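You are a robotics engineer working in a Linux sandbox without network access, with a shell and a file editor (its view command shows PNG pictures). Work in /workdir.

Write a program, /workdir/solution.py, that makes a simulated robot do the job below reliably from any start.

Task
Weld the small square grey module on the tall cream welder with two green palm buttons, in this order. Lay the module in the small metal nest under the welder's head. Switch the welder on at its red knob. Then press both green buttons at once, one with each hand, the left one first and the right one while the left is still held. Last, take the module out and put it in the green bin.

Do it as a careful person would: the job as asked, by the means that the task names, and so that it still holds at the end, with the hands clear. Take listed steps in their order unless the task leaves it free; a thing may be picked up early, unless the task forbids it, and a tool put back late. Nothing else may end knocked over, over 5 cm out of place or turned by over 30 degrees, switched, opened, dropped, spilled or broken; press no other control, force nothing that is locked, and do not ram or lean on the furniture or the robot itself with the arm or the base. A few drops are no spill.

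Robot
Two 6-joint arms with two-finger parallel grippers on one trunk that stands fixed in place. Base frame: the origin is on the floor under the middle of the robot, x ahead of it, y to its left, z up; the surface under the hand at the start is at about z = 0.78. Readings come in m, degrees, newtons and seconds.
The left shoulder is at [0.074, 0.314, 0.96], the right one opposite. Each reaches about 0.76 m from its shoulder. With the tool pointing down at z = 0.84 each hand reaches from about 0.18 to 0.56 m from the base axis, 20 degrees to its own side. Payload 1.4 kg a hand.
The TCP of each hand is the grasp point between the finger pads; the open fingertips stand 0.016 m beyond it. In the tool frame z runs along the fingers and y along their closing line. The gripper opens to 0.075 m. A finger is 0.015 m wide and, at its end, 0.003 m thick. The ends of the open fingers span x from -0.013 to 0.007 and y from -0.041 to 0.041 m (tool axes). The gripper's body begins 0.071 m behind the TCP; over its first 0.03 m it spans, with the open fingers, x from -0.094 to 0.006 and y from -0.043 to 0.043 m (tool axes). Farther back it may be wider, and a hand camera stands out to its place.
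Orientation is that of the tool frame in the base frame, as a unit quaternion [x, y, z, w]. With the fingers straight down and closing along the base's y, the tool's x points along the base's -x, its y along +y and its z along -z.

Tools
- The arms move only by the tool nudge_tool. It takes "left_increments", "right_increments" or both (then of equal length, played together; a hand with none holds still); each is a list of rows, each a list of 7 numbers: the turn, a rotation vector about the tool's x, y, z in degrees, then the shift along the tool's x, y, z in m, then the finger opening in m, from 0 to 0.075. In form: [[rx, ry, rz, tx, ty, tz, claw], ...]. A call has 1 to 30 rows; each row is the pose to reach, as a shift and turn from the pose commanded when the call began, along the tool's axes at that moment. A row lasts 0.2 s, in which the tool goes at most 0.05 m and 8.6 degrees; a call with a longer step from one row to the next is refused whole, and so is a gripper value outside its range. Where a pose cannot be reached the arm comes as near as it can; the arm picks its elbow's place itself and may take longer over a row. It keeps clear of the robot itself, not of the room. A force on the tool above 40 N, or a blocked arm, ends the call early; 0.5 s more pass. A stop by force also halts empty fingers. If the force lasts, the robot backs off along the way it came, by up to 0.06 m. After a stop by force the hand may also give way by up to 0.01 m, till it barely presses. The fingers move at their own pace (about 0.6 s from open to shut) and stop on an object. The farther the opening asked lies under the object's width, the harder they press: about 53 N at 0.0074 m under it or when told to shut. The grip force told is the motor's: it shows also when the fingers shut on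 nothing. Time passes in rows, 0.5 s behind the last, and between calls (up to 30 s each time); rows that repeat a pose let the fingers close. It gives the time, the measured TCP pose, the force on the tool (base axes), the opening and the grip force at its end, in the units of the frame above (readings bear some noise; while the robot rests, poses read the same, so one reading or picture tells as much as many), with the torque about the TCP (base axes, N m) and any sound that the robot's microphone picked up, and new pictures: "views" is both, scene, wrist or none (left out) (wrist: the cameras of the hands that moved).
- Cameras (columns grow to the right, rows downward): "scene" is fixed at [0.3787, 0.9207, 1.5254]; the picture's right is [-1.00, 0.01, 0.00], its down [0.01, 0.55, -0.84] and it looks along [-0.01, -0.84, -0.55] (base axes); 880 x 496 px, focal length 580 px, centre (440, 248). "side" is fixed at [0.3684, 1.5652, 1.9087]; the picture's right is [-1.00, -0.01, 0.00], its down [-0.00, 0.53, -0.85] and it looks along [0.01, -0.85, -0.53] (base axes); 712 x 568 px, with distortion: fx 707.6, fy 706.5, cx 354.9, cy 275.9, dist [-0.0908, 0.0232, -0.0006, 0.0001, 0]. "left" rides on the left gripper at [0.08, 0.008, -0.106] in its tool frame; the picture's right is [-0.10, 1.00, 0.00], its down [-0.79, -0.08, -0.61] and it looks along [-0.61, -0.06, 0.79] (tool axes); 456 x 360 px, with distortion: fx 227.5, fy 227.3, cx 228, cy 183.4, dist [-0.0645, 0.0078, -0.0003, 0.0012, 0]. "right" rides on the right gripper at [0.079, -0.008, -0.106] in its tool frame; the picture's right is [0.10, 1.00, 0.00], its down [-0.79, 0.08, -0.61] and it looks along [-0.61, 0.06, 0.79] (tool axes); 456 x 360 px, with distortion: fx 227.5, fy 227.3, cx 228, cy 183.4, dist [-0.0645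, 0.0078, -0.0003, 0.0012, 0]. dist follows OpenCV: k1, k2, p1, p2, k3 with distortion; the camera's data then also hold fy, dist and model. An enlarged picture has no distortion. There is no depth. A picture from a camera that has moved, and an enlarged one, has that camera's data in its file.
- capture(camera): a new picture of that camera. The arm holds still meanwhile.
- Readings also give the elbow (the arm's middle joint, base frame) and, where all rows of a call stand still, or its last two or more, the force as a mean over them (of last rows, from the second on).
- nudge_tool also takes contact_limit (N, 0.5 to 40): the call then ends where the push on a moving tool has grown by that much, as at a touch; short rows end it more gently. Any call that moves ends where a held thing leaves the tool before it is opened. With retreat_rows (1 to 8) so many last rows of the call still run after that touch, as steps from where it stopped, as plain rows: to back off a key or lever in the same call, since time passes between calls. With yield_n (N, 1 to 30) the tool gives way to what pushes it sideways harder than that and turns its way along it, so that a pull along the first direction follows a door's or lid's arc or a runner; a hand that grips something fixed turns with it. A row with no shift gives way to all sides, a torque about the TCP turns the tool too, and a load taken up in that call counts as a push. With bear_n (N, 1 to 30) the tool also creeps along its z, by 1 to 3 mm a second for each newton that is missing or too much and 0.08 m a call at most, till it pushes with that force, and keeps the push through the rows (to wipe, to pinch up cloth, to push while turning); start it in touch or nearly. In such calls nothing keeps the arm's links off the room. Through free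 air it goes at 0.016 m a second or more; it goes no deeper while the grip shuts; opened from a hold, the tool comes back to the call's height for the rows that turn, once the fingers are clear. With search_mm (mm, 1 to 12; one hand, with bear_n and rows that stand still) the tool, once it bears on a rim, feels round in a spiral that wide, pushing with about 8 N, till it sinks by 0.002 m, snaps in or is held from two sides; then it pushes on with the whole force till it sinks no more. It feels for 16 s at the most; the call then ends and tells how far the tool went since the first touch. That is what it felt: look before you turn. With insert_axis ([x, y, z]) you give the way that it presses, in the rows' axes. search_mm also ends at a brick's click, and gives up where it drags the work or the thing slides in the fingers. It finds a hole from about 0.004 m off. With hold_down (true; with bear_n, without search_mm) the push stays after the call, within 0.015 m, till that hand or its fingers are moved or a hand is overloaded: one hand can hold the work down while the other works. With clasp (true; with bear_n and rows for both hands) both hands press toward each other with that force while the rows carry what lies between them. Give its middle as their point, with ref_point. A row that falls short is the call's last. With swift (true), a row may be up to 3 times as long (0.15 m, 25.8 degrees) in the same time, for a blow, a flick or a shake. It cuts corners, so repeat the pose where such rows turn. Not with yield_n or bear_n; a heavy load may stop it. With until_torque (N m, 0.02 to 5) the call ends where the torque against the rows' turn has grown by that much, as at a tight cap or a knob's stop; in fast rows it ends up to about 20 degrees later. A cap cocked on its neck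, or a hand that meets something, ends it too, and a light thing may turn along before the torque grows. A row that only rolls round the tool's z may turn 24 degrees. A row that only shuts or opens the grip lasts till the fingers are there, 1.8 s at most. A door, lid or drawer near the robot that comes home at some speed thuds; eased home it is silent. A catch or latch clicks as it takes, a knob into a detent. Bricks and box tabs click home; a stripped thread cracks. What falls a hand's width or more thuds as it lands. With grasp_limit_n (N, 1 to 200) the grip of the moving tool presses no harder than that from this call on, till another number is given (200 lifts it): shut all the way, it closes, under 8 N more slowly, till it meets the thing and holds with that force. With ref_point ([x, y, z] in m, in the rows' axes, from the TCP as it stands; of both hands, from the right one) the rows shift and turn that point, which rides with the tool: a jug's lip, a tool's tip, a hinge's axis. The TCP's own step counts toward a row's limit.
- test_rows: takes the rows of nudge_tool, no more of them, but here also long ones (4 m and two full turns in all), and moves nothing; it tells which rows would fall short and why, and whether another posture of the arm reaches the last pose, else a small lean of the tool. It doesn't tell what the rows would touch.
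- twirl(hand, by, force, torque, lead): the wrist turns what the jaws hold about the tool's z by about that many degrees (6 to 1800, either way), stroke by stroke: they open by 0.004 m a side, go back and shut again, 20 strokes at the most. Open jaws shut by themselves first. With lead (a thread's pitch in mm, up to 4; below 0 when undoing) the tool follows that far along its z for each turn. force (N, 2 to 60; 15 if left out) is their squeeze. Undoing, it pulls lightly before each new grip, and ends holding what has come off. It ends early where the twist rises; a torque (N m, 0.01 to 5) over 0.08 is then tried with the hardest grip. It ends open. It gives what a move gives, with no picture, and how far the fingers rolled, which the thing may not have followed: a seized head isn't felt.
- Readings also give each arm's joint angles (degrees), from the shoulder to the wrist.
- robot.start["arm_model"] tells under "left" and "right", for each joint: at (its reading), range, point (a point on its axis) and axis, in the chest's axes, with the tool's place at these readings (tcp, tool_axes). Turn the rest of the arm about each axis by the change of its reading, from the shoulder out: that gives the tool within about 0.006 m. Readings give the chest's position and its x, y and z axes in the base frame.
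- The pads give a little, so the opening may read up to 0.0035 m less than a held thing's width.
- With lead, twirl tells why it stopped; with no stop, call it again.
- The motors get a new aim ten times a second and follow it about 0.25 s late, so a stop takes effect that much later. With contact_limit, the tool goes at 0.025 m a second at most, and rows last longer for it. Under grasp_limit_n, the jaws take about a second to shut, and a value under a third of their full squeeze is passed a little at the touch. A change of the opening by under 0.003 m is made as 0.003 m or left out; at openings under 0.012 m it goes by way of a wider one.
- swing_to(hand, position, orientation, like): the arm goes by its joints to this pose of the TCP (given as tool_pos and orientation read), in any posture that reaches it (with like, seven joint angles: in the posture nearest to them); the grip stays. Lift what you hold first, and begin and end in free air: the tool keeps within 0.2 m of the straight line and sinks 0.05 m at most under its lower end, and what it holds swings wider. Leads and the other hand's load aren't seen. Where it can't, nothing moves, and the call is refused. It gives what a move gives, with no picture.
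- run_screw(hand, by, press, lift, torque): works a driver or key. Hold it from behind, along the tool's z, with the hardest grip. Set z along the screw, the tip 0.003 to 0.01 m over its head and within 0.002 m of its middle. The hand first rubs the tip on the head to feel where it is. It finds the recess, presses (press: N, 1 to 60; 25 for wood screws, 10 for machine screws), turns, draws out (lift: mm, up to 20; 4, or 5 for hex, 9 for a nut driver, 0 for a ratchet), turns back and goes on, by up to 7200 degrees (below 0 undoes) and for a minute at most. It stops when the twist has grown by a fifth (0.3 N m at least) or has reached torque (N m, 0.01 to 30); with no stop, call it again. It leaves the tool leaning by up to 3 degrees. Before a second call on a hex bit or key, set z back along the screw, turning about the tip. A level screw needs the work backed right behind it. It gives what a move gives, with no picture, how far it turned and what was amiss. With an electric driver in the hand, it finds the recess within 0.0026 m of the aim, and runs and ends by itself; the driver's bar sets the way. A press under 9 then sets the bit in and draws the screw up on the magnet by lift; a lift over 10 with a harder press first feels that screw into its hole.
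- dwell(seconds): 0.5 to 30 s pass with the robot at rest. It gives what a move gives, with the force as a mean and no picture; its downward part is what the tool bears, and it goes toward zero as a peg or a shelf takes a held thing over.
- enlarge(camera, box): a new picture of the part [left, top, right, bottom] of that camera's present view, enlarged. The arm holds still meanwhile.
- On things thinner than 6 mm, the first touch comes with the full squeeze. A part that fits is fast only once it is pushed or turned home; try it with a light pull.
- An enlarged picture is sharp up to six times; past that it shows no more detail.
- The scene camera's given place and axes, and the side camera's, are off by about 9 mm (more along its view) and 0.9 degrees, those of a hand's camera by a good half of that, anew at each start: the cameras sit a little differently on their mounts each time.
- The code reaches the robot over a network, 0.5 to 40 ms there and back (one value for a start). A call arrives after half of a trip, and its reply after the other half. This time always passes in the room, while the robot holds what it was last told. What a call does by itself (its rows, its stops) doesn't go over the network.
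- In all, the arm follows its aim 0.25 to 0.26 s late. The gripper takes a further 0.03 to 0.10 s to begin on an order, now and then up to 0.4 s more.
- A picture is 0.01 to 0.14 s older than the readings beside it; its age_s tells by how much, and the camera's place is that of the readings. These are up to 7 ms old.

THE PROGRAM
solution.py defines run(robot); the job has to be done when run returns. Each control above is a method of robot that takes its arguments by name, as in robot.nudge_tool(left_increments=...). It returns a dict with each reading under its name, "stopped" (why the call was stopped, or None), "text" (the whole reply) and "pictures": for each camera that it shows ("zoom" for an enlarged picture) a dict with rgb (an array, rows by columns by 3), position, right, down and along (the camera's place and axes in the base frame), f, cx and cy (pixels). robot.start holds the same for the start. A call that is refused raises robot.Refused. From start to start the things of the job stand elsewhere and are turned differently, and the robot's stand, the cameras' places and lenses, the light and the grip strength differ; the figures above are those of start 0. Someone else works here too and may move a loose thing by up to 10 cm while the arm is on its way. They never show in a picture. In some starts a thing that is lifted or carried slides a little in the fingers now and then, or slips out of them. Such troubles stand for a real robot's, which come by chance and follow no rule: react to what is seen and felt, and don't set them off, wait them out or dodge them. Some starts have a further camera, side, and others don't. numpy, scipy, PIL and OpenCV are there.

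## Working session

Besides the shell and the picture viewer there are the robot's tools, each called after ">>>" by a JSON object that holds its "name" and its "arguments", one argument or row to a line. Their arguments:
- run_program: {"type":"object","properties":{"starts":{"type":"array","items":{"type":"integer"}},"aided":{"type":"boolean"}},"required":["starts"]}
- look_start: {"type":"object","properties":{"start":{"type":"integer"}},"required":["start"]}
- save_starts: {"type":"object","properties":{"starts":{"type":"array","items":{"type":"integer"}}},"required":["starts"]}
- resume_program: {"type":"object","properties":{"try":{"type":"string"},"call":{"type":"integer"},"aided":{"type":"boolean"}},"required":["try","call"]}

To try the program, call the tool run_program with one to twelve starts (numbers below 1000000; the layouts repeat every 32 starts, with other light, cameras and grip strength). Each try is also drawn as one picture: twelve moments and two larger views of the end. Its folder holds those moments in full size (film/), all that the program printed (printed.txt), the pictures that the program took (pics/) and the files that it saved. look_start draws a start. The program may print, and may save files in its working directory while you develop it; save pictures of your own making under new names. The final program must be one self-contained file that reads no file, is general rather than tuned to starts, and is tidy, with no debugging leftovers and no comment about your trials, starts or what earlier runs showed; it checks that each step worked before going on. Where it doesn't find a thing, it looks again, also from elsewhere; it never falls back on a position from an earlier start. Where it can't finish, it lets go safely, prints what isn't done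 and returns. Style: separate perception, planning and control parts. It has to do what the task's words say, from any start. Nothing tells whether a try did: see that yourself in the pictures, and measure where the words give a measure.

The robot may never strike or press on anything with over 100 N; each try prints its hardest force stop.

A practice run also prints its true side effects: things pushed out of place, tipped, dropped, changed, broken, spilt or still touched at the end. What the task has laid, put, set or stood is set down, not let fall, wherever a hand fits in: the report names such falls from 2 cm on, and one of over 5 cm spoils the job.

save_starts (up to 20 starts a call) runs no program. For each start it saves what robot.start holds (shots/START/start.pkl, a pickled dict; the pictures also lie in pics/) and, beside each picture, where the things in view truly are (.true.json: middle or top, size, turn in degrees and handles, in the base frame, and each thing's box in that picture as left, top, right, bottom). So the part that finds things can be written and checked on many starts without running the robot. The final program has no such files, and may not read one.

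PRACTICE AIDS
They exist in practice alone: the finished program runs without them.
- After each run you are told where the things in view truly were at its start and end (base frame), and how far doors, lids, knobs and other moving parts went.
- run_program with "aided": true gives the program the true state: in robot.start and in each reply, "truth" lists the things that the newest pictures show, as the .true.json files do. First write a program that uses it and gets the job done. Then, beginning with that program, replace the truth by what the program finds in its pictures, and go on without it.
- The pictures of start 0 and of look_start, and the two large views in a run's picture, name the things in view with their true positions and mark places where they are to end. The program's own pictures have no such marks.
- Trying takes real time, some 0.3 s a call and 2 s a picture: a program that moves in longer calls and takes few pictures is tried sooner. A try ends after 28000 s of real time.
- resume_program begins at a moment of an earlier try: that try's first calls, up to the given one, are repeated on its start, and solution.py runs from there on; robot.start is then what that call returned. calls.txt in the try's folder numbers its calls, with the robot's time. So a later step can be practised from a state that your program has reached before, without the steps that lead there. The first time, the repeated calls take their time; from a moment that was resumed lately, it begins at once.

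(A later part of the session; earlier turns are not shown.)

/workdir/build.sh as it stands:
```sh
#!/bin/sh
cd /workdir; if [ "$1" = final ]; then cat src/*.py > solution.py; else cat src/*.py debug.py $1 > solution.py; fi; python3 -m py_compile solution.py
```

View /workdir/runs/041_start153/film.png

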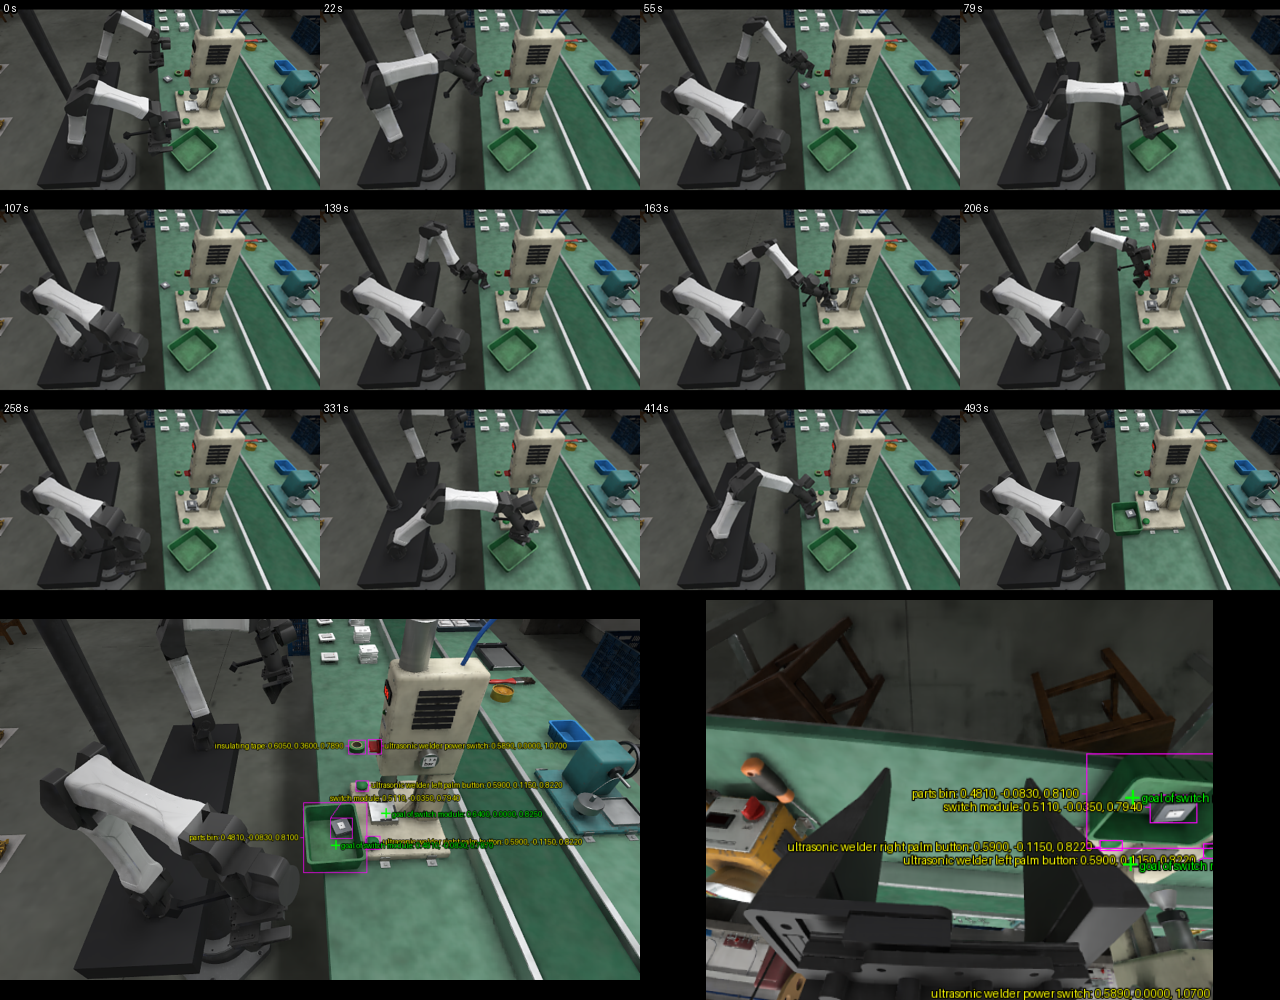

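```bash
cd /workdir && cp solution.py old/final_041.py && cp -r src old/src_041 && ls runs/041_start153 runs/041_start153/film && ls runs/041_start153/pics | tr '\n' ' ' && head -c 1500 runs/041_start153/calls.txt; cat debug.py
```

```text
runs/041_start153:
calls.txt
film
film.png
pics
printed.txt
solution.py

runs/041_start153/film:
00_0s.png
01_22s.png
02_55s.png
03_79s.png
04_107s.png
05_139s.png
06_163s.png
07_206s.png
08_258s.png
09_331s.png
10_414s.png
11_493s.png
000_left.json 000_left.png 000_right.json 000_right.png 000_scene.json 000_scene.png 000_side.json 000_side.png 007_left.json 007_left.png 008_zoom.json 008_zoom.png 012_left.json 012_left.png 014_left.json 014_left.png 015_zoom.json 015_zoom.png 020_right.json 020_right.png 021_zoom.json 021_zoom.png 025_right.json 025_right.png 027_right.json 027_right.png 028_zoom.json 028_zoom.png 033_left.json 033_left.png 038_right.json 038_right.png 043_left.json 043_left.png 044_zoom.json 044_zoom.png 048_left.json 048_left.png 049_zoom.json 049_zoom.png 052_left.json 052_left.png 053_zoom.json 053_zoom.png 057_left.json 057_left.png 058_zoom.json 058_zoom.png 065_left.json 065_left.png 070_right.json 070_right.png 074_right.json 074_right.png 079_left.json 079_left.png 080_zoom.json 080_zoom.png 092_left.json 092_left.png 097_right.json 097_right.png 101_right.json 101_right.png 106_left.json 106_left.png 107_zoom.json 107_zoom.png 110_left.json 110_left.png 111_zoom.json 111_zoom.png 115_left.json 115_left.png 116_zoom.json 116_zoom.png 125_left.json 125_left.png 126_zoom.json 126_zoom.png 141_left.json 141_left.png 142_zoom.json 142_zoom.png 147_left.json 147_left.png 148_zoom.json 148_zoom.png 160_left.json 160_left.png 161_zoom.json 161_zoom.png 167_left.json 167_left.png 168_zoom.json 168_zoom.png 174_right.json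 174_right.png 175_zoom.json 175_zoom.png 197_right.json 197_right.png 202_left.json 202_left.png 203_zoom.json 203_zoom.png 207_left.json 207_left.png 208_zoom.json 208_zoom.png 227_left.json 227_left.png 228_zoom.json 228_zoom.png 233_right.json 233_right.png 234_zoom.json 234_zoom.png 243_right.json 243_right.png 246_right.json 246_right.png 274_left.json 274_left.png 278_right.json 278_right.png 283_left.json 283_left.png 284_zoom.json 284_zoom.png 288_right.json 288_right.png 289_zoom.json 289_zoom.png 298_right.json 298_right.png 301_right.json 301_right.png 328_left.json 328_left.png 332_right.json 332_right.png 336_left.json 336_left.png 340_left.json 340_left.png 341_zoom.json 341_zoom.png 1 1.6 s nudge_tool
2 3.1 s nudge_tool
3 5.4 s nudge_tool
4 7.0 s nudge_tool
5 8.0 s dwell
6 8.0 s capture
7 8.0 s enlarge
8 10.7 s nudge_tool
9 11.7 s dwell
10 11.7 s capture
11 13.1 s dwell
12 13.1 s capture
13 13.1 s enlarge
14 16.5 s nudge_tool
15 18.6 s nudge_tool
16 19.6 s dwell
17 19.6 s capture
18 19.6 s enlarge
19 22.3 s nudge_tool
20 23.3 s dwell
21 23.4 s capture
22 24.7 s dwell
23 24.7 s capture
24 24.8 s enlarge
25 28.4 s nudge_tool
26 31.1 s nudge_tool
27 32.2 s dwell
28 32.2 s capture
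29 37.5 s nudge_tool
30 40.5 s nudge_tool
31 41.5 s dwell
32 41.5 s capture
33 47.0 s nudge_tool
34 49.6 s nudge_tool
35 50.6 s dwell
36 50.6 s capture
37 50.7 s enlarge
38 54.8 s nudge_tool
39 55.9 s dwell
40 55.9 s capture
41 55.9 s enlarge
42 57.3 s nudge_tool
43 58.3 s dwell
44 58.3 s capture
45 58.3 s enlarge
46 60.7 s nudge_tool
47 61.7 s dwell
48 61.7 s capture
49 61.7 s enlarge
50 62.8 s nudge_tool
51 63.9 s nudge_tool
52 64.6 s nudge_tool
53 66.4 s nudge_tool
54 67.4 s dwell
55 67.4 s capture
56 70.7 s nudge_tool
57 73.2 s nudge_tool
58 74.2 s dwell
59 74.2 s capture
60 77.9 s nudge_tool
61 79.0 s dwell
62 79.0 s capture
63 84.2 s nudge_tool
64 86.9 s nudge_tool
65 88.0 s dwell
66 88.0 s capture
67 88.0 s enlarge
68 92.4 s nudge_tool
69 99.0 s nudge_tool
70 99.7 s nudge_tool
71 100.8 s nudge_tool
72 101.7 s nudge_tool
73 107.2 s nudge_tool
74 109.7 s nudge_tool
75 110.7 s dwell
76 110.7 s capture
77 115.0 s nudge_tool
78 117.6 s nudge_tool
79 118.6 s dwell
80 118.6 s captu

# ======== development only
import os, sys, time, pickle
np.set_printoptions(precision=1, suppress=True, linewidth=200)
class DBG: n=0; truth={}; scene=None; t=0.0; calls=0; save=True; fits=[]
_U=np.array([1e3,1e3,1e3,57.3,57.3,57.3])
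def _log(*a): 
    with open('log.txt','a') as f: print(f'[{DBG.calls:3d} {DBG.t:5.0f}]',*a,file=f)
def _draw(parts,sight,pose,name):
    ims=[]
    for v in sight.views:
        im=v.rgb[...,::-1].copy(); s=560/im.shape[1] if im.shape[1]/im.shape[0]>560/440 else 440/im.shape[0]
        im=cv2.resize(im,None,fx=s,fy=s,interpolation=cv2.INTER_CUBIC)
        o=outline_of(parts,v,sight.in_camera(pose),sight.blockers)
        for p in v.project(apply(sight.in_camera(pose),o.points)):
            cv2.circle(im,tuple(int(q) for q in np.round(((p+0.5)*s-0.5)*16)),14,(255,0,255),-1,cv2.LINE_AA,4)
        im=im[::-1,::-1]; ims.append(np.pad(im,((0,441-im.shape[0]),(0,0),(0,0))))
    cv2.imwrite(f'f{DBG.n:03d}_{name}.jpg',np.hstack(ims)); DBG.n+=1
def _keep(name,parts,sight,guess,extra):
    DBG.fits.append(dict(n=DBG.n,name=name,views=[{**v.__dict__,'_maps':{}} for v in sight.views],camera=sight.camera.copy(),blockers=sight.blockers,guess=guess,truth=dict(DBG.truth),
        scene=None if DBG.scene is None else {k:getattr(DBG.scene,k) for k in ('welder','bin','module','edge','knob')},**extra))
_fit_near=fit_near
def fit_near(parts,sight,guess,sigmas,pivot=np.eye(4),search=0.0,play=0.0):
    fit=_fit_near(parts,sight,guess,sigmas,pivot,search,play); who=sys._getframe(1).f_code.co_name
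    if who not in ('<listcomp>','<genexpr>','fit_lying'):
        _log(f'f{DBG.n} {who} sup {fit.support:.2f} n {fit.count}',untwist(inverse(guess)@fit.pose)*_U)
        _keep(who,parts,sight,guess,dict(sigmas=sigmas,pivot=pivot,search=search,fit=fit.pose)); _draw(parts,sight,fit.pose,who)
    return fit
_fit_lying=fit_lying
def fit_lying(parts,sight,guesses,*a,**k):
    guesses=list(guesses); fit=_fit_lying(parts,sight,guesses,*a,**k); who=sys._getframe(1).f_code.co_name
    name={'fit_module':'switch module','fit_face_up':'switch module','fit_overturned':'switch module','fit_bin':'parts bin'}.get(who); L=DBG.scene.local(fit.pose); txt=''
    if name in DBG.truth:
        T=DBG.truth[name]; N=np.array(DBG.nest); tr=np.r_[T['centre'][:2],T['foot_top_z'][0]]-N
        txt=f"err {(L[:3,3]-tr)*1e3} {wrap(yaw_of(L)-T['yaw'],90):.1f} true {tr*1e3} {wrap(T['yaw'],90):.1f} tilt {T['tilt']}"
    _log(f'f{DBG.n} {who} sup {fit.support:.2f} n {fit.count} at {L[:3,3]*1e3} {wrap(yaw_of(L),90):.1f} tilt {np.degrees(np.arccos(min(1,L[2,2]))):.1f}',txt)
    _keep(who,parts,sight,guesses[0],dict(fit=fit.pose)); _draw(parts,sight,fit.pose,who)
    return fit
_si=Scene.__init__
def _init(self,*a): _si(self,*a); DBG.scene=self
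Scene.__init__=_init
_pt=plan_transfer
def plan_transfer(scene,*a):
    t=_pt(scene,*a)
    if t is not None:
        L=scene.local(t.target); _log(f'PLAN {t.hand.side} tilt {np.degrees(np.arccos(-t.grip[2,2])):.0f} yaw {yaw_of(t.source):.0f} -> {L[:3,3]*1e3} {yaw_of(L):.0f} cost {t.cost:.1f} edge {scene.edge}',
          'room',1e3*scene.room(t.hand,scene.approach(t.source,t.grip),.075,None,True)[0].min().round(4),1e3*scene.room(t.hand,scene.approach(t.target,t.grip),RELEASE_OPENING,t.grip,True)[0].min().round(4))
    cv2.imwrite(f'clutter{DBG.n:03d}.png',255*scene.clutter[::-1,::-1].astype(np.uint8))
    return t
_feel=Hand.feel
def _f(self,pose,*a,**k):
    r=_feel(self,pose,*a,**k); _log('feel',self.side,f'short {r*1e3:.1f}','miss',(self.pose[:3,3]-pose[:3,3])*1e3,'rot',untwist(inverse(pose)@self.pose)[3:]*57.3,_where(self)); return r
def _where(h):
    if not DBG.truth: return ''
    h.robot.capture(camera=h.side); T=DBG.truth['switch module']
    return f"TRUE {(np.r_[T['centre'][:2],T['foot_top_z'][0]]-DBG.nest)*1e3} yaw {wrap(T['yaw'],90):.0f} tilt {T['tilt']}"
Hand.feel=_f
_so=Hand.set_opening
def _s(self,o,**k):
    r=_so(self,o,**k); _log('opening',self.side,o,'->',self.width); return r
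Hand.set_opening=_s
class _Robot:
    def __init__(s,r): s._r=r; s._note(r.start); DBG.robot=s
    def _note(s,rep):
        DBG.t=rep.get('t',DBG.t); T=rep.get('truth')
        if 'left_wrist_force' in rep: DBG.last=rep
        if T:
            DBG.truth.update({t['name']:t for t in T} if isinstance(T,list) else T)
            if 'ultrasonic welder nest' in DBG.truth: DBG.nest=DBG.truth['ultrasonic welder nest']['top']
    def __getattr__(s,k):
        a=getattr(s._r,k)
        if k in('Refused','start'): return a
        def call(**kw):
            rep=a(**kw); DBG.calls+=1; s._note(rep)
            if rep.get('stopped'): _log('STOPPED',rep['stopped'])
            for line in rep.get('text','').split('\n'):
                if any(w in line.lower() for w in('sound','heard','click','thud','reach','short')): _log('TEXT',line[:300])
            return rep
        return call
_run=run
_print=print
def print(*a,**k):
    if 'file' not in k: _log('PRINT',*a)
    _print(*a,**k)
def run(robot):
    try: _run(_Robot(robot))
    finally:
        pickle.dump((DBG.moves,DBG.plays,DBG.arms),open('moves.pkl','wb'))
        if DBG.save: pickle.dump(DBG.fits,open('fits.pkl','wb'))
        _log('END cpu',time.process_time())
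_move=Hand.move
DBG.moves=[]
def _p(self,corners,*a,**k):
    r0=self.read; _move(self,corners,*a,**k); miss=(self.pose[:3,3]-corners[-1][:3,3])*1e3
    who=sys._getframe(1).f_code.co_name; who+='<'+sys._getframe(2).f_code.co_name
    DBG.moves.append(dict(who=who,miss=miss,rot=gap_between(self.pose,corners[-1])[1],held=self.grip is not None))
    if VERBOSE: _log('  ',who,self.side,'read+',(self.read[:3,3]-r0[:3,3])*1e3,'miss',miss)
Hand.move=_p
VERBOSE=True

_pd=Hand.push_down
def _pdn(self,pose,n):
    r=_pd(self,pose,n); DBG.robot.capture(camera='scene')
    _log('push',self.side,(self.pose[:3,3]-pose[:3,3])*1e3,DBG.last[self.side+'_wrist_force'],{k[18:]:round(v['now'],4) for k,v in DBG.truth.items() if k.startswith('ultra') and 'now' in v and 'power' not in k}); return r
Hand.push_down=_pdn

DBG.plays=[]
_fo=Hand.follow
def _fol(self,reply,aims):
    before=self.aim; r0=self.read; _fo(self,reply,aims)
    real=getattr(self,'real',before); self.real=real@inverse(before)@self.aim
    who=[sys._getframe(k).f_code.co_name for k in range(2,7)]
    DBG.plays.append(dict(side=self.side,who=who,aims=[real@inverse(before)@a for a in aims],real=self.real,r0=r0,read=self.read,held=self.grip is not None,stopped=bool(reply['stopped']),force=reply[self.side+'_wrist_force'],t=reply['t'],joints=reply[self.side+'_joint angles']))
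    DBG.arms={**getattr(DBG,'arms',{}),self.side:self.arm.__dict__}
Hand.follow=_fol

_co=Hand.correct
def _cor(self,pose):
    r0=self.read; _co(self,pose); _log('   correct',self.side,'read+',(self.read[:3,3]-r0[:3,3])*1e3,'miss',(self.pose[:3,3]-pose[:3,3])*1e3,f'{gap_between(self.pose,pose)[1]:.1f}')
Hand.correct=_cor

_pr=plan_righting
def plan_righting(scene):
    t=_pr(scene)
    if t is None: _log('PLAN righting NONE stance',scene.stance)
    else:
        L=scene.local(t.target); _log(f'PLAN righting stance {scene.stance}->{t.end_stance} {t.hand.side} tilt {tilt_of(t.grip):.0f} yaw {yaw_of(t.source):.0f} -> {L[:3,3]*1e3} {yaw_of(L):.0f} tilt {tilt_of(t.target@t.grip):.0f} cost {t.cost:.1f}')
    return t
```

```bash
cd /workdir && ./build.sh && sed -n 195,300p runs/041_start153/calls.txt | tr '\n' ';' ; cat lg.sh mont.py
```

```text
195 300.6 s enlarge;196 313.0 s nudge_tool;197 318.0 s nudge_tool;198 319.0 s dwell;199 319.1 s capture;200 319.1 s enlarge;201 320.3 s nudge_tool;202 322.2 s nudge_tool;203 324.1 s nudge_tool;204 325.8 s nudge_tool;205 327.1 s nudge_tool;206 330.9 s nudge_tool;207 331.9 s dwell;208 331.9 s capture;209 334.3 s nudge_tool;210 335.3 s dwell;211 335.4 s capture;212 337.2 s nudge_tool;213 338.7 s nudge_tool;214 340.8 s nudge_tool;215 341.7 s nudge_tool;216 342.7 s nudge_tool;217 343.4 s nudge_tool;218 344.2 s nudge_tool;219 349.0 s nudge_tool;220 349.8 s nudge_tool;221 351.3 s nudge_tool;222 352.2 s nudge_tool;223 353.4 s nudge_tool;224 355.5 s nudge_tool;225 358.2 s nudge_tool;226 358.9 s nudge_tool;227 360.3 s nudge_tool;228 361.6 s nudge_tool;229 362.5 s nudge_tool;230 363.8 s nudge_tool;231 364.6 s nudge_tool;232 365.7 s nudge_tool;233 366.4 s nudge_tool;234 370.4 s nudge_tool;235 373.8 s nudge_tool;236 374.8 s dwell;237 374.8 s capture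;238 380.3 s nudge_tool;239 383.0 s nudge_tool;240 384.1 s dwell;241 384.1 s capture;242 388.7 s nudge_tool;243 393.0 s nudge_tool;244 394.0 s dwell;245 394.0 s capture;246 394.0 s enlarge;247 406.7 s nudge_tool;248 412.0 s nudge_tool;249 413.0 s dwell;250 413.0 s capture;251 413.0 s enlarge;252 414.1 s nudge_tool;253 415.8 s nudge_tool;254 417.8 s nudge_tool;255 419.7 s nudge_tool;256 421.0 s nudge_tool;257 425.2 s nudge_tool;258 426.2 s dwell;259 426.2 s capture;260 428.8 s nudge_tool;261 429.8 s dwell;262 429.8 s capture;263 431.6 s nudge_tool;264 432.5 s nudge_tool;265 434.8 s nudge_tool;266 435.6 s nudge_tool;267 436.5 s nudge_tool;268 437.3 s nudge_tool;269 441.0 s nudge_tool;270 441.8 s nudge_tool;271 443.3 s nudge_tool;272 444.2 s nudge_tool;273 445.2 s nudge_tool;274 447.3 s nudge_tool;275 449.8 s nudge_tool;276 450.5 s nudge_tool;277 451.9 s nudge_tool;278 453.2 s nudge_tool;279 454.1 s nudge_tool;280 455.4 s nudge_tool;281 456.3 s nudge_tool;282 457.4 s nudge_tool;283 458.1 s nudge_tool;284 462.1 s nudge_tool;285 465.5 s nudge_tool;286 466.5 s dwell;287 466.5 s capture;288 472.7 s nudge_tool;289 475.3 s nudge_tool;290 476.3 s dwell;291 476.3 s capture;292 479.7 s nudge_tool;293 482.4 s nudge_tool;294 483.5 s dwell;295 483.5 s capture;296 487.2 s nudge_tool;297 488.2 s dwell;298 488.2 s capture;299 488.2 s enlarge;300 492.7 s nudge_tool;#!/bin/sh
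# lg.sh run [pattern]
grep -hE "${2:-.}" /workdir/runs/$1*/log.txt | sed 's/  */ /g; s/\[ /[/g; s/the force on the tool changed.*//' | cut -c1-${3:-200}
import sys, cv2, numpy as np
def montage(ims, cols, out, scale=1.0, labels=None):
    ims=[cv2.resize(i,None,fx=scale,fy=scale,interpolation=cv2.INTER_AREA if scale<1 else cv2.INTER_CUBIC) for i in ims]
    h=max(i.shape[0] for i in ims); w=max(i.shape[1] for i in ims)
    rows=(len(ims)+cols-1)//cols
    M=np.zeros((rows*h,cols*w,3),np.uint8)
    for k,i in enumerate(ims):
        i=i.copy()
        if i.ndim==2: i=cv2.cvtColor(i,cv2.COLOR_GRAY2BGR)
        if labels: cv2.putText(i,str(labels[k]),(4,16),cv2.FONT_HERSHEY_SIMPLEX,0.55,(0,255,255),2)
        M[k//cols*h:k//cols*h+i.shape[0],k%cols*w:k%cols*w+i.shape[1]]=i
    cv2.imwrite(out,M)
if __name__=='__main__':
    out,cols,scale=sys.argv[1],int(sys.argv[2]),float(sys.argv[3]); fs=sys.argv[4:]
    montage([cv2.imread(f) for f in fs],cols,out,scale,[f.replace('/pics','').replace('shots/','').replace('.png','')[-24:] for f in fs])
```

>>> {"name": "run_program", "arguments": {
  "starts": [153],
  "aided": true
}}

```text
start 153: the program ran to its end; ended at 385 s after 258 calls; force stops 0; side effects: welded bin was pushed out of place; picture: runs/042_start153/film.png
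truly, at the start (base frame, m): switch module middle [0.519, 0.292, 0.79], turned 123.0 degrees; ultrasonic welder nest top [0.64, 0.0, 0.825], turned -90.0 degrees; ultrasonic welder power switch middle [0.589, 0.0, 1.07], turned to -0.0 degrees (shut 0.0, open 90.0); ultrasonic welder left palm button middle [0.59, 0.115, 0.822], slid to -0.0 (shut 0.0, open 0.004); ultrasonic welder right palm button middle [0.59, -0.115, 0.822], slid to -0.0 (shut 0.0, open 0.004); parts bin middle [0.597, -0.281, 0.81], turned -146.0 degrees; insulating tape middle [0.605, 0.36, 0.789], turned 0.0 degrees; ultrasonic welder tool middle [0.64, 0.0, 0.91], slid to -0.0 (shut 0.0, open 0.012); ultrasonic welder ram middle [0.64, 0.0, 1.008], slid to -0.0 (shut 0.0, open 0.06)
truly, at the end (base frame, m): switch module middle [0.518, -0.074, 0.794], turned 90.0 degrees; ultrasonic welder nest top [0.64, 0.0, 0.825], turned -90.0 degrees; ultrasonic welder power switch middle [0.589, 0.0, 1.07], turned to 90.0 degrees (shut 0.0, open 90.0); ultrasonic welder left palm button middle [0.59, 0.115, 0.822], slid to -0.0 (shut 0.0, open 0.004); ultrasonic welder right palm button middle [0.59, -0.115, 0.822], slid to -0.0 (shut 0.0, open 0.004); parts bin middle [0.459, -0.102, 0.81], turned -180.0 degrees; insulating tape middle [0.605, 0.36, 0.789], turned 0.0 degrees
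truly, parts that move: ultrasonic welder power switch turns from 0 (shut) to 90 (open) degrees: -0 at the start, -0 to 90 on the way, 90 at the end; ultrasonic welder left palm button slides from 0 (shut) to 4 (open) mm: -0 at the start, -0 to 4 on the way, -0 at the end; ultrasonic welder right palm button slides from 0 (shut) to 4 (open) mm: -0 at the start, -0 to 4 on the way, -0 at the end; ultrasonic welder tool slides from 0 (shut) to 12 (open) mm: -0 at the start, -0 to 6.8 on the way, -0 at the end; ultrasonic welder ram slides from 0 (shut) to 60 (open) mm: -0 at the start, -0 to 60 on the way, -0 at the end
Done: lay the module in the nest.
Done: switch the welder on.
Done: press both green buttons.
Trying again: the bin isn't where it was.
Trying again: something is in the way under the module.
Done: put the module in the green bin.
```

```bash
cd /workdir && ./lg.sh 042_start153 '.' 190 | awk '/Done: press both/{f=1} f' | head -120
```

```text
[123 166] PRINT Done: press both green buttons.
[124 170] go<rest left read+ [-263.7 271.8 83.2] miss [-0.7 -1.1 0.2]
[125 172] visit<inspect_bin right read+ [-71.4 -152.5 62.1] miss [2.7 -0.2 1.8]
[127 173] f27 fit_bin sup 0.68 n 261 at [-37.8 -281.4 -39.7] 32.8 tilt 1.8 err [5.2 -0.4 5.3] -1.2 true [-43. -281. -45.] 34.0 tilt 0
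[128 176] go<rest right read+ [-186.5 -124.5 29.1] miss [1.2 -0.1 1.2]
[129 180] visit<inspect_module left read+ [280.1 -311.3 -58.4] miss [-0.1 0.9 1.8]
[132 181] f28 fit_welder sup 0.77 n 368 [-1.5 -3.1 0.5 -0.2 -0. -0.2]
[132 181] f29 fit_face_up sup 0.97 n 466 at [1.4 -0.3 0.6] 0.2 tilt 0.5 err [0.4 -0.3 0.6] 0.2 true [1. 0. 0.] 0.0 tilt 0
[132 181] PLAN left tilt 67 yaw 0 -> [-133. -80. -45.] -0 cost 3.7 edge -0.20399999999999996 room 8.4 24.0
[133 191] go<face_nest left read+ [-67.8 -85. -80.6] miss [0.5 0.1 -0.2]
[136 192] f30 fit_welder sup 0.78 n 413 [-1.2 -2.6 0.2 -0. 0. -0.2]
[137 195] reach<take left read+ [115.1 0.3 3.3] miss [1. 1.6 3. ]
[138 196] correct left read+ [-1. -3.4 -2.2] miss [-0. -1.8 0.8] 0.2
[140 198] feel left short 0.2 miss [-0.1 1. 0.3] rot [-0.2 0.1 0. ] TRUE [1. 0. 0.] yaw 0 tilt 0
[141 200] opening left 0.0 -> 0.0511
[142 201] reach<draw_back left read+ [-2.9 1.6 6.6] miss [-2.9 2.9 -9.4]
[143 202] correct left read+ [3.5 -2.7 11.8] miss [0.6 0.2 2.4] 0.2
[144 205] draw_back<take left read+ [-116.8 -2.1 -2.3] miss [-0.3 -1.1 0. ]
[145 206] go<put left read+ [-17.2 -78.3 -20.4] miss [0.6 -0.4 4.7]
[146 207] reach<set_down left read+ [0.7 -0.4 -1.6] miss [1.3 -0.8 3.1]
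[149 211] feel left short 8.8 miss [3.6 -2.1 8.4] rot [0. -0.8 -0.6] TRUE [-131. -81. -45.] yaw 0 tilt 1
[151 213] opening left 0.064 -> 0.0641
[152 214] reach<draw_back left read+ [0.6 1. 29.3] miss [0.9 0.3 -5.5]
[153 216] correct left read+ [0.2 -0.7 4.8] miss [1. -0.4 -0.7] 0.2
[154 217] opening left 0.075 -> 0.0749
[155 219] visit<inspect_module left read+ [-37.1 19.9 37.8] miss [-0.2 0.4 0.6]
[158 220] f31 fit_welder sup 0.66 n 79 [-0.4 3.2 2.9 0.1 -0.3 0.5]
[158 220] f32 fit_face_up sup 0.96 n 502 at [-130.3 -80.1 -42.5] -0.5 tilt 0.5 err [0.7 0.9 2.5] -0.5 true [-131. -81. -45.] 0.0 tilt 0
[158 220] PLAN right tilt 25 yaw -1 -> [-55.9 -272.3 -41. ] -42 cost 0.9 edge -0.20399999999999996 room 23.8 18.3
[159 232] go<rest left read+ [-158.3 459.4 121.7] miss [-1.3 0.4 -1.2]
[160 237] visit<<genexpr> right read+ [203.4 321.8 -156.7] miss [-0.9 0.1 2.2]
[163 238] f33 fit_welder sup 0.58 n 83 [1.6 -6.8 -4.7 -2. -0.1 -0.6]
[163 238] f34 fit_welder sup 0.92 n 83 [0.9 -8.2 -3.7 -2.7 0.7 -0.1]
[163 238] f35 fit_face_up sup 0.90 n 585 at [-131.8 -80.5 -43. ] -0.5 tilt 0.5 err [-0.8 0.5 2. ] -0.5 true [-131. -81. -45.] 0.0 tilt 0
[164 240] reach<take right read+ [0.2 -7.6 1.7] miss [-0.2 -0. 0.7]
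[167 244] feel right short 2.4 miss [0.2 -0.8 2.4] rot [-0.1 -0.2 0.2] TRUE [-131. -81. -45.] yaw 0 tilt 0
[168 245] opening right 0.0 -> 0.0514
[169 247] reach<draw_back right read+ [-1.6 -1.2 35.6] miss [-1.6 -1.8 -0.4]
[170 250] go<over_bin right read+ [71.2 -178.5 37. ] miss [-4.8 0.4 -3.2]
[172 251] f36 fit_bin sup 0.87 n 195 at [-60.1 -292. -50.6] 32.7 tilt 6.1 err [-17.1 -11. -5.6] -1.3 true [-43. -281. -45.] 34.0 tilt 0
[173 254] go<over_bin right read+ [-6.1 -19.1 -3.2] miss [-2.1 0.8 -3.7]
[175 255] f37 fit_bin sup 0.73 n 203 at [-41.3 -291.7 -39.4] 32.2 tilt 4.8 err [1.7 -10.7 5.6] -1.8 true [-43. -281. -45.] 34.0 tilt 0
[176 258] go<over_bin right read+ [18.7 -4.9 15.6] miss [5.6 -0.2 11.7]
[178 259] f38 fit_bin sup 0.71 n 193 at [-33.7 -289.9 -38.5] 33.0 tilt 2.3 err [9.3 -8.9 6.5] -1.0 true [-43. -281. -45.] 34.0 tilt 0
[179 261] go<find_bin_again right read+ [-51.4 -1.1 39. ] miss [-1.2 -1.4 -10.6]
[181 262] f39 fit_bin sup 0.72 n 178 at [-43.4 -289. -39.4] 33.0 tilt 4.0 err [-0.4 -8. 5.6] -1.0 true [-43. -281. -45.] 34.0 tilt 0
[182 266] go<find_bin_again right read+ [-47.9 0.1 53.9] miss [1.8 0.6 3.6]
[184 267] f40 fit_bin sup 0.71 n 189 at [-42.7 -293.9 -43.6] 32.4 tilt 3.4 err [0.3 -12.9 1.4] -1.6 true [-43. -281. -45.] 34.0 tilt 0
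[184 267] PRINT Trying again: the bin isn't where it was.
[187 273] go<put right read+ [16.2 207.1 -136.1] miss [0.7 1.4 4.5]
[188 274] reach<set_down right read+ [-0.4 -2.4 -3.4] miss [0.3 -1. 1.1]
[191 278] feel right short 5.9 miss [0.5 0.8 5.9] rot [-0.1 -0.1 -0.2] TRUE [-133. -83. -45.] yaw 0 tilt 0
[193 281] opening right 0.064 -> 0.0643
[194 282] reach<draw_back right read+ [-0.3 -0.1 30.3] miss [-0. 0.5 -5.3]
[195 283] correct right read+ [0.7 -0.1 5.8] miss [0.7 0.4 0.5] 0.2
[196 284] opening right 0.075 -> 0.0749
[198 286] opening right 0.075 -> 0.0749
[200 290] go<rest right read+ [-198.5 -315.4 149.8] miss [1.1 -0.4 -1.7]
[201 294] visit<survey_at left read+ [11.3 -405.7 10.3] miss [-0.5 0.2 -0.9]
[203 295] f41 fit_welder sup 0.71 n 110 [1. 3.5 1.3 0.3 -0.3 0.3]
[203 295] f42 fit_bin sup 0.92 n 116 at [-25.8 -292.1 -53.3] 34.0 tilt 0.9 err [17.2 -11.1 -8.3] -0.0 true [-43. -281. -45.] 34.0 tilt 0
[203 295] f43 fit_face_up sup 0.83 n 84 at [-130.7 -82.9 -43.5] -0.3 tilt 0.4 err [2.3 0.1 1.5] -0.3 true [-133. -83. -45.] 0.0 tilt 0
[203 295] f44 fit_face_up sup 0.59 n 32 at [-52.4 -141.7 -45. ] 31.4 tilt 0.0 err [80.6 -58.7 0. ] 31.4 true [-133. -83. -45.] 0.0 tilt 0
[204 300] visit<inspect_module left read+ [149.4 -55.4 -124.7] miss [1.9 -0.9 3.8]
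[207 301] f45 fit_welder sup 0.65 n 85 [-0.9 0.3 -1.8 0. 0.2 0. ]
[207 301] f46 fit_face_up sup 0.96 n 507 at [-132.3 -82. -43.4] -0.3 tilt 0.7 err [0.7 1. 1.6] -0.3 true [-133. -83. -45.] 0.0 tilt 0
[207 301] PLAN right tilt 31 yaw -0 -> [-33.2 -297.2 -41. ] -41 cost 0.9 edge -0.20399999999999996 room 34.7 21.8
[208 313] go<rest left read+ [-158.9 459.2 114.5] miss [0.5 -1.7 -0.9]
[209 318] visit<<genexpr> right read+ [200.3 315.8 -152.5] miss [-2. 1.4 1.7]
[212 319] f47 fit_welder sup 0.89 n 79 [-1.9 2.4 -3.9 -0.4 0.2 0.4]
[212 319] f48 fit_face_up sup 0.86 n 581 at [-133.5 -82.3 -44.2] -0.1 tilt 0.9 err [-0.5 0.7 0.8] -0.1 true [-133. -83. -45.] 0.0 tilt 0
[213 320] reach<take right read+ [0.5 -0.8 -3.5] miss [1. -0.5 0.3]
[216 324] feel right short 1.5 miss [-1.1 0.1 1.6] rot [-0.1 0. 0. ] TRUE [-133. -83. -45.] yaw 0 tilt 0
[217 326] opening right 0.0 -> 0.0511
[218 327] reach<draw_back right read+ [-2. -0.8 35.5] miss [-2. -0.8 -0.5]
[219 331] go<over_bin right read+ [97.1 -202.8 39.3] miss [-4.7 0.5 -2.4]
[221 332] f49 fit_bin sup 0.97 n 241 at [-55.2 -291.1 -51.4] 32.7 tilt 5.4 err [-12.2 -10.1 -6.4] -1.3 true [-43. -281. -45.] 34.0 tilt 0
[222 335] go<over_bin right read+ [-7. 0.2 3.2] miss [-0.2 0.1 4.2]
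[224 336] f50 fit_bin sup 0.92 n 215 at [-42.4 -287.3 -40.6] 33.1 tilt 5.0 err [0.6 -6.3 4.4] -0.9 true [-43. -281. -45.] 34.0 tilt 0
[225 337] reach<set_down right read+ [9.8 3.4 -7.4] miss [-3. 0.1 -3. ]
[226 338] correct right read+ [10.1 0.6 9.2] miss [7.1 0.6 6.3] 2.0
[227 340] correct right read+ [-10.7 -0.6 -10. ] miss [-3.6 0.1 -3.8] 0.7
[228 340] correct right read+ [5.8 -0.1 7.5] miss [2.2 -0.1 3.8] 0.4
[229 341] correct right read+ [-0.3 -0.2 -2.3] miss [1.9 -0.2 1.5] 0.6
[231 343] feel right short 77.9 miss [9.8 0.5 77.5] rot [-1.3 -1.9 0.9] TRUE [-28. -293. 21.] yaw -41 tilt 7
[231 343] PRINT Trying again: something is in the way under the module.
[233 345] reach<draw_back right read+ [0.4 -0.4 5.6] miss [-0.6 -0.5 -0.2]
[235 349] go<put right read+ [-126.4 188.9 -49.7] miss [-8.5 -13. -5.8]
[236 350] reach<set_down right read+ [15.3 13.4 7. ] miss [6.8 0.4 1.2]
[237 351] correct right read+ [-3.3 3. 0.1] miss [3.5 3.4 1.3] 0.9
[238 352] correct right read+ [-4. -1.4 -2.4] miss [-0.5 2. -1.1] 0.4
[241 357] feel right short 15.6 miss [11. 3.6 14.8] rot [-0.7 -2.3 0.4] TRUE [-124. -79. -36.] yaw 0 tilt 3
[243 359] opening right 0.064 -> 0.0641
[244 360] reach<draw_back right read+ [2. 4.8 32.5] miss [4.7 5.3 -1.5]
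[245 362] correct right read+ [-4.4 -3.5 2.5] miss [0.3 1.8 1. ] 0.5
[246 363] opening right 0.075 -> 0.0749
[248 364] opening right 0.075 -> 0.0749
[250 369] go<rest right read+ [-206.5 -319.5 138.7] miss [2.6 1.5 -3.3]
[251 373] visit<survey_at left read+ [21.6 -400.9 10.7] miss [-1.2 0.4 0.1]
[253 374] f51 fit_welder sup 0.68 n 127 [-0.2 0.2 -0.5 -0.1 0. 0.1]
[253 374] f52 fit_bin sup 0.76 n 211 at [-176.6 -104.5 -48.1] -0.9 tilt 0.7 err [4.4 -2.5 -3.1] -0.9 true [-181. -102. -45.] 0.0 tilt 0
[253 374] f53 fit_face_up sup 0.83 n 77 at [-120.3 -74. -39.5] -1.8 tilt 0.6 err [1.7 -0. 1.5] -1.8 true [-122. -74. -41.] 0.0 tilt 0
[253 374] f54 fit_face_up sup 0.44 n 36 at [-50.7 132.2 -44.8] 33.1 tilt 0.0 err [71.3 206.2 -3.8] 33.1 true [-122. -74. -41.] 0.0 tilt 0
[253 374] f55 fit_face_up sup 0.58 n 24 at [53.3 6.3 -15.3] -0.6 tilt 0.0 err [175.3 80.3 25.7] -0.6 true [-122. -74. -41.] 0.0 tilt 0
[253 374] f56 fit_face_up sup 0.36 n 61 at [20.9 4.6 -0. ] -5.6 tilt 0.1 err [142.9 78.6 41. ] -5.6 true [-122. -74. -41.] 0.0 tilt 0
[254 380] visit<inspect_module left read+ [144.6 -48.9 -122.5] miss [-0.4 0.2 2.3]
[257 381] f57 fit_welder sup 0.63 n 102 [-0.5 0.1 -1.5 0. 0.2 0. ]
[257 381] f58 fit_face_up sup 0.95 n 506 at [-120.7 -72.9 -39.8] -1.0 tilt 1.0 err [1.3 1.1 1.2] -1.0 true [-122. -74. -41.] 0.0 tilt 0
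[257 381] PRINT Done: put the module in the green bin.
[258 386] go<rest left read+ [-167.3 449.6 111.1] miss [0.1 -1.4 -1. ]
[258 386] END cpu 54.717811621
```

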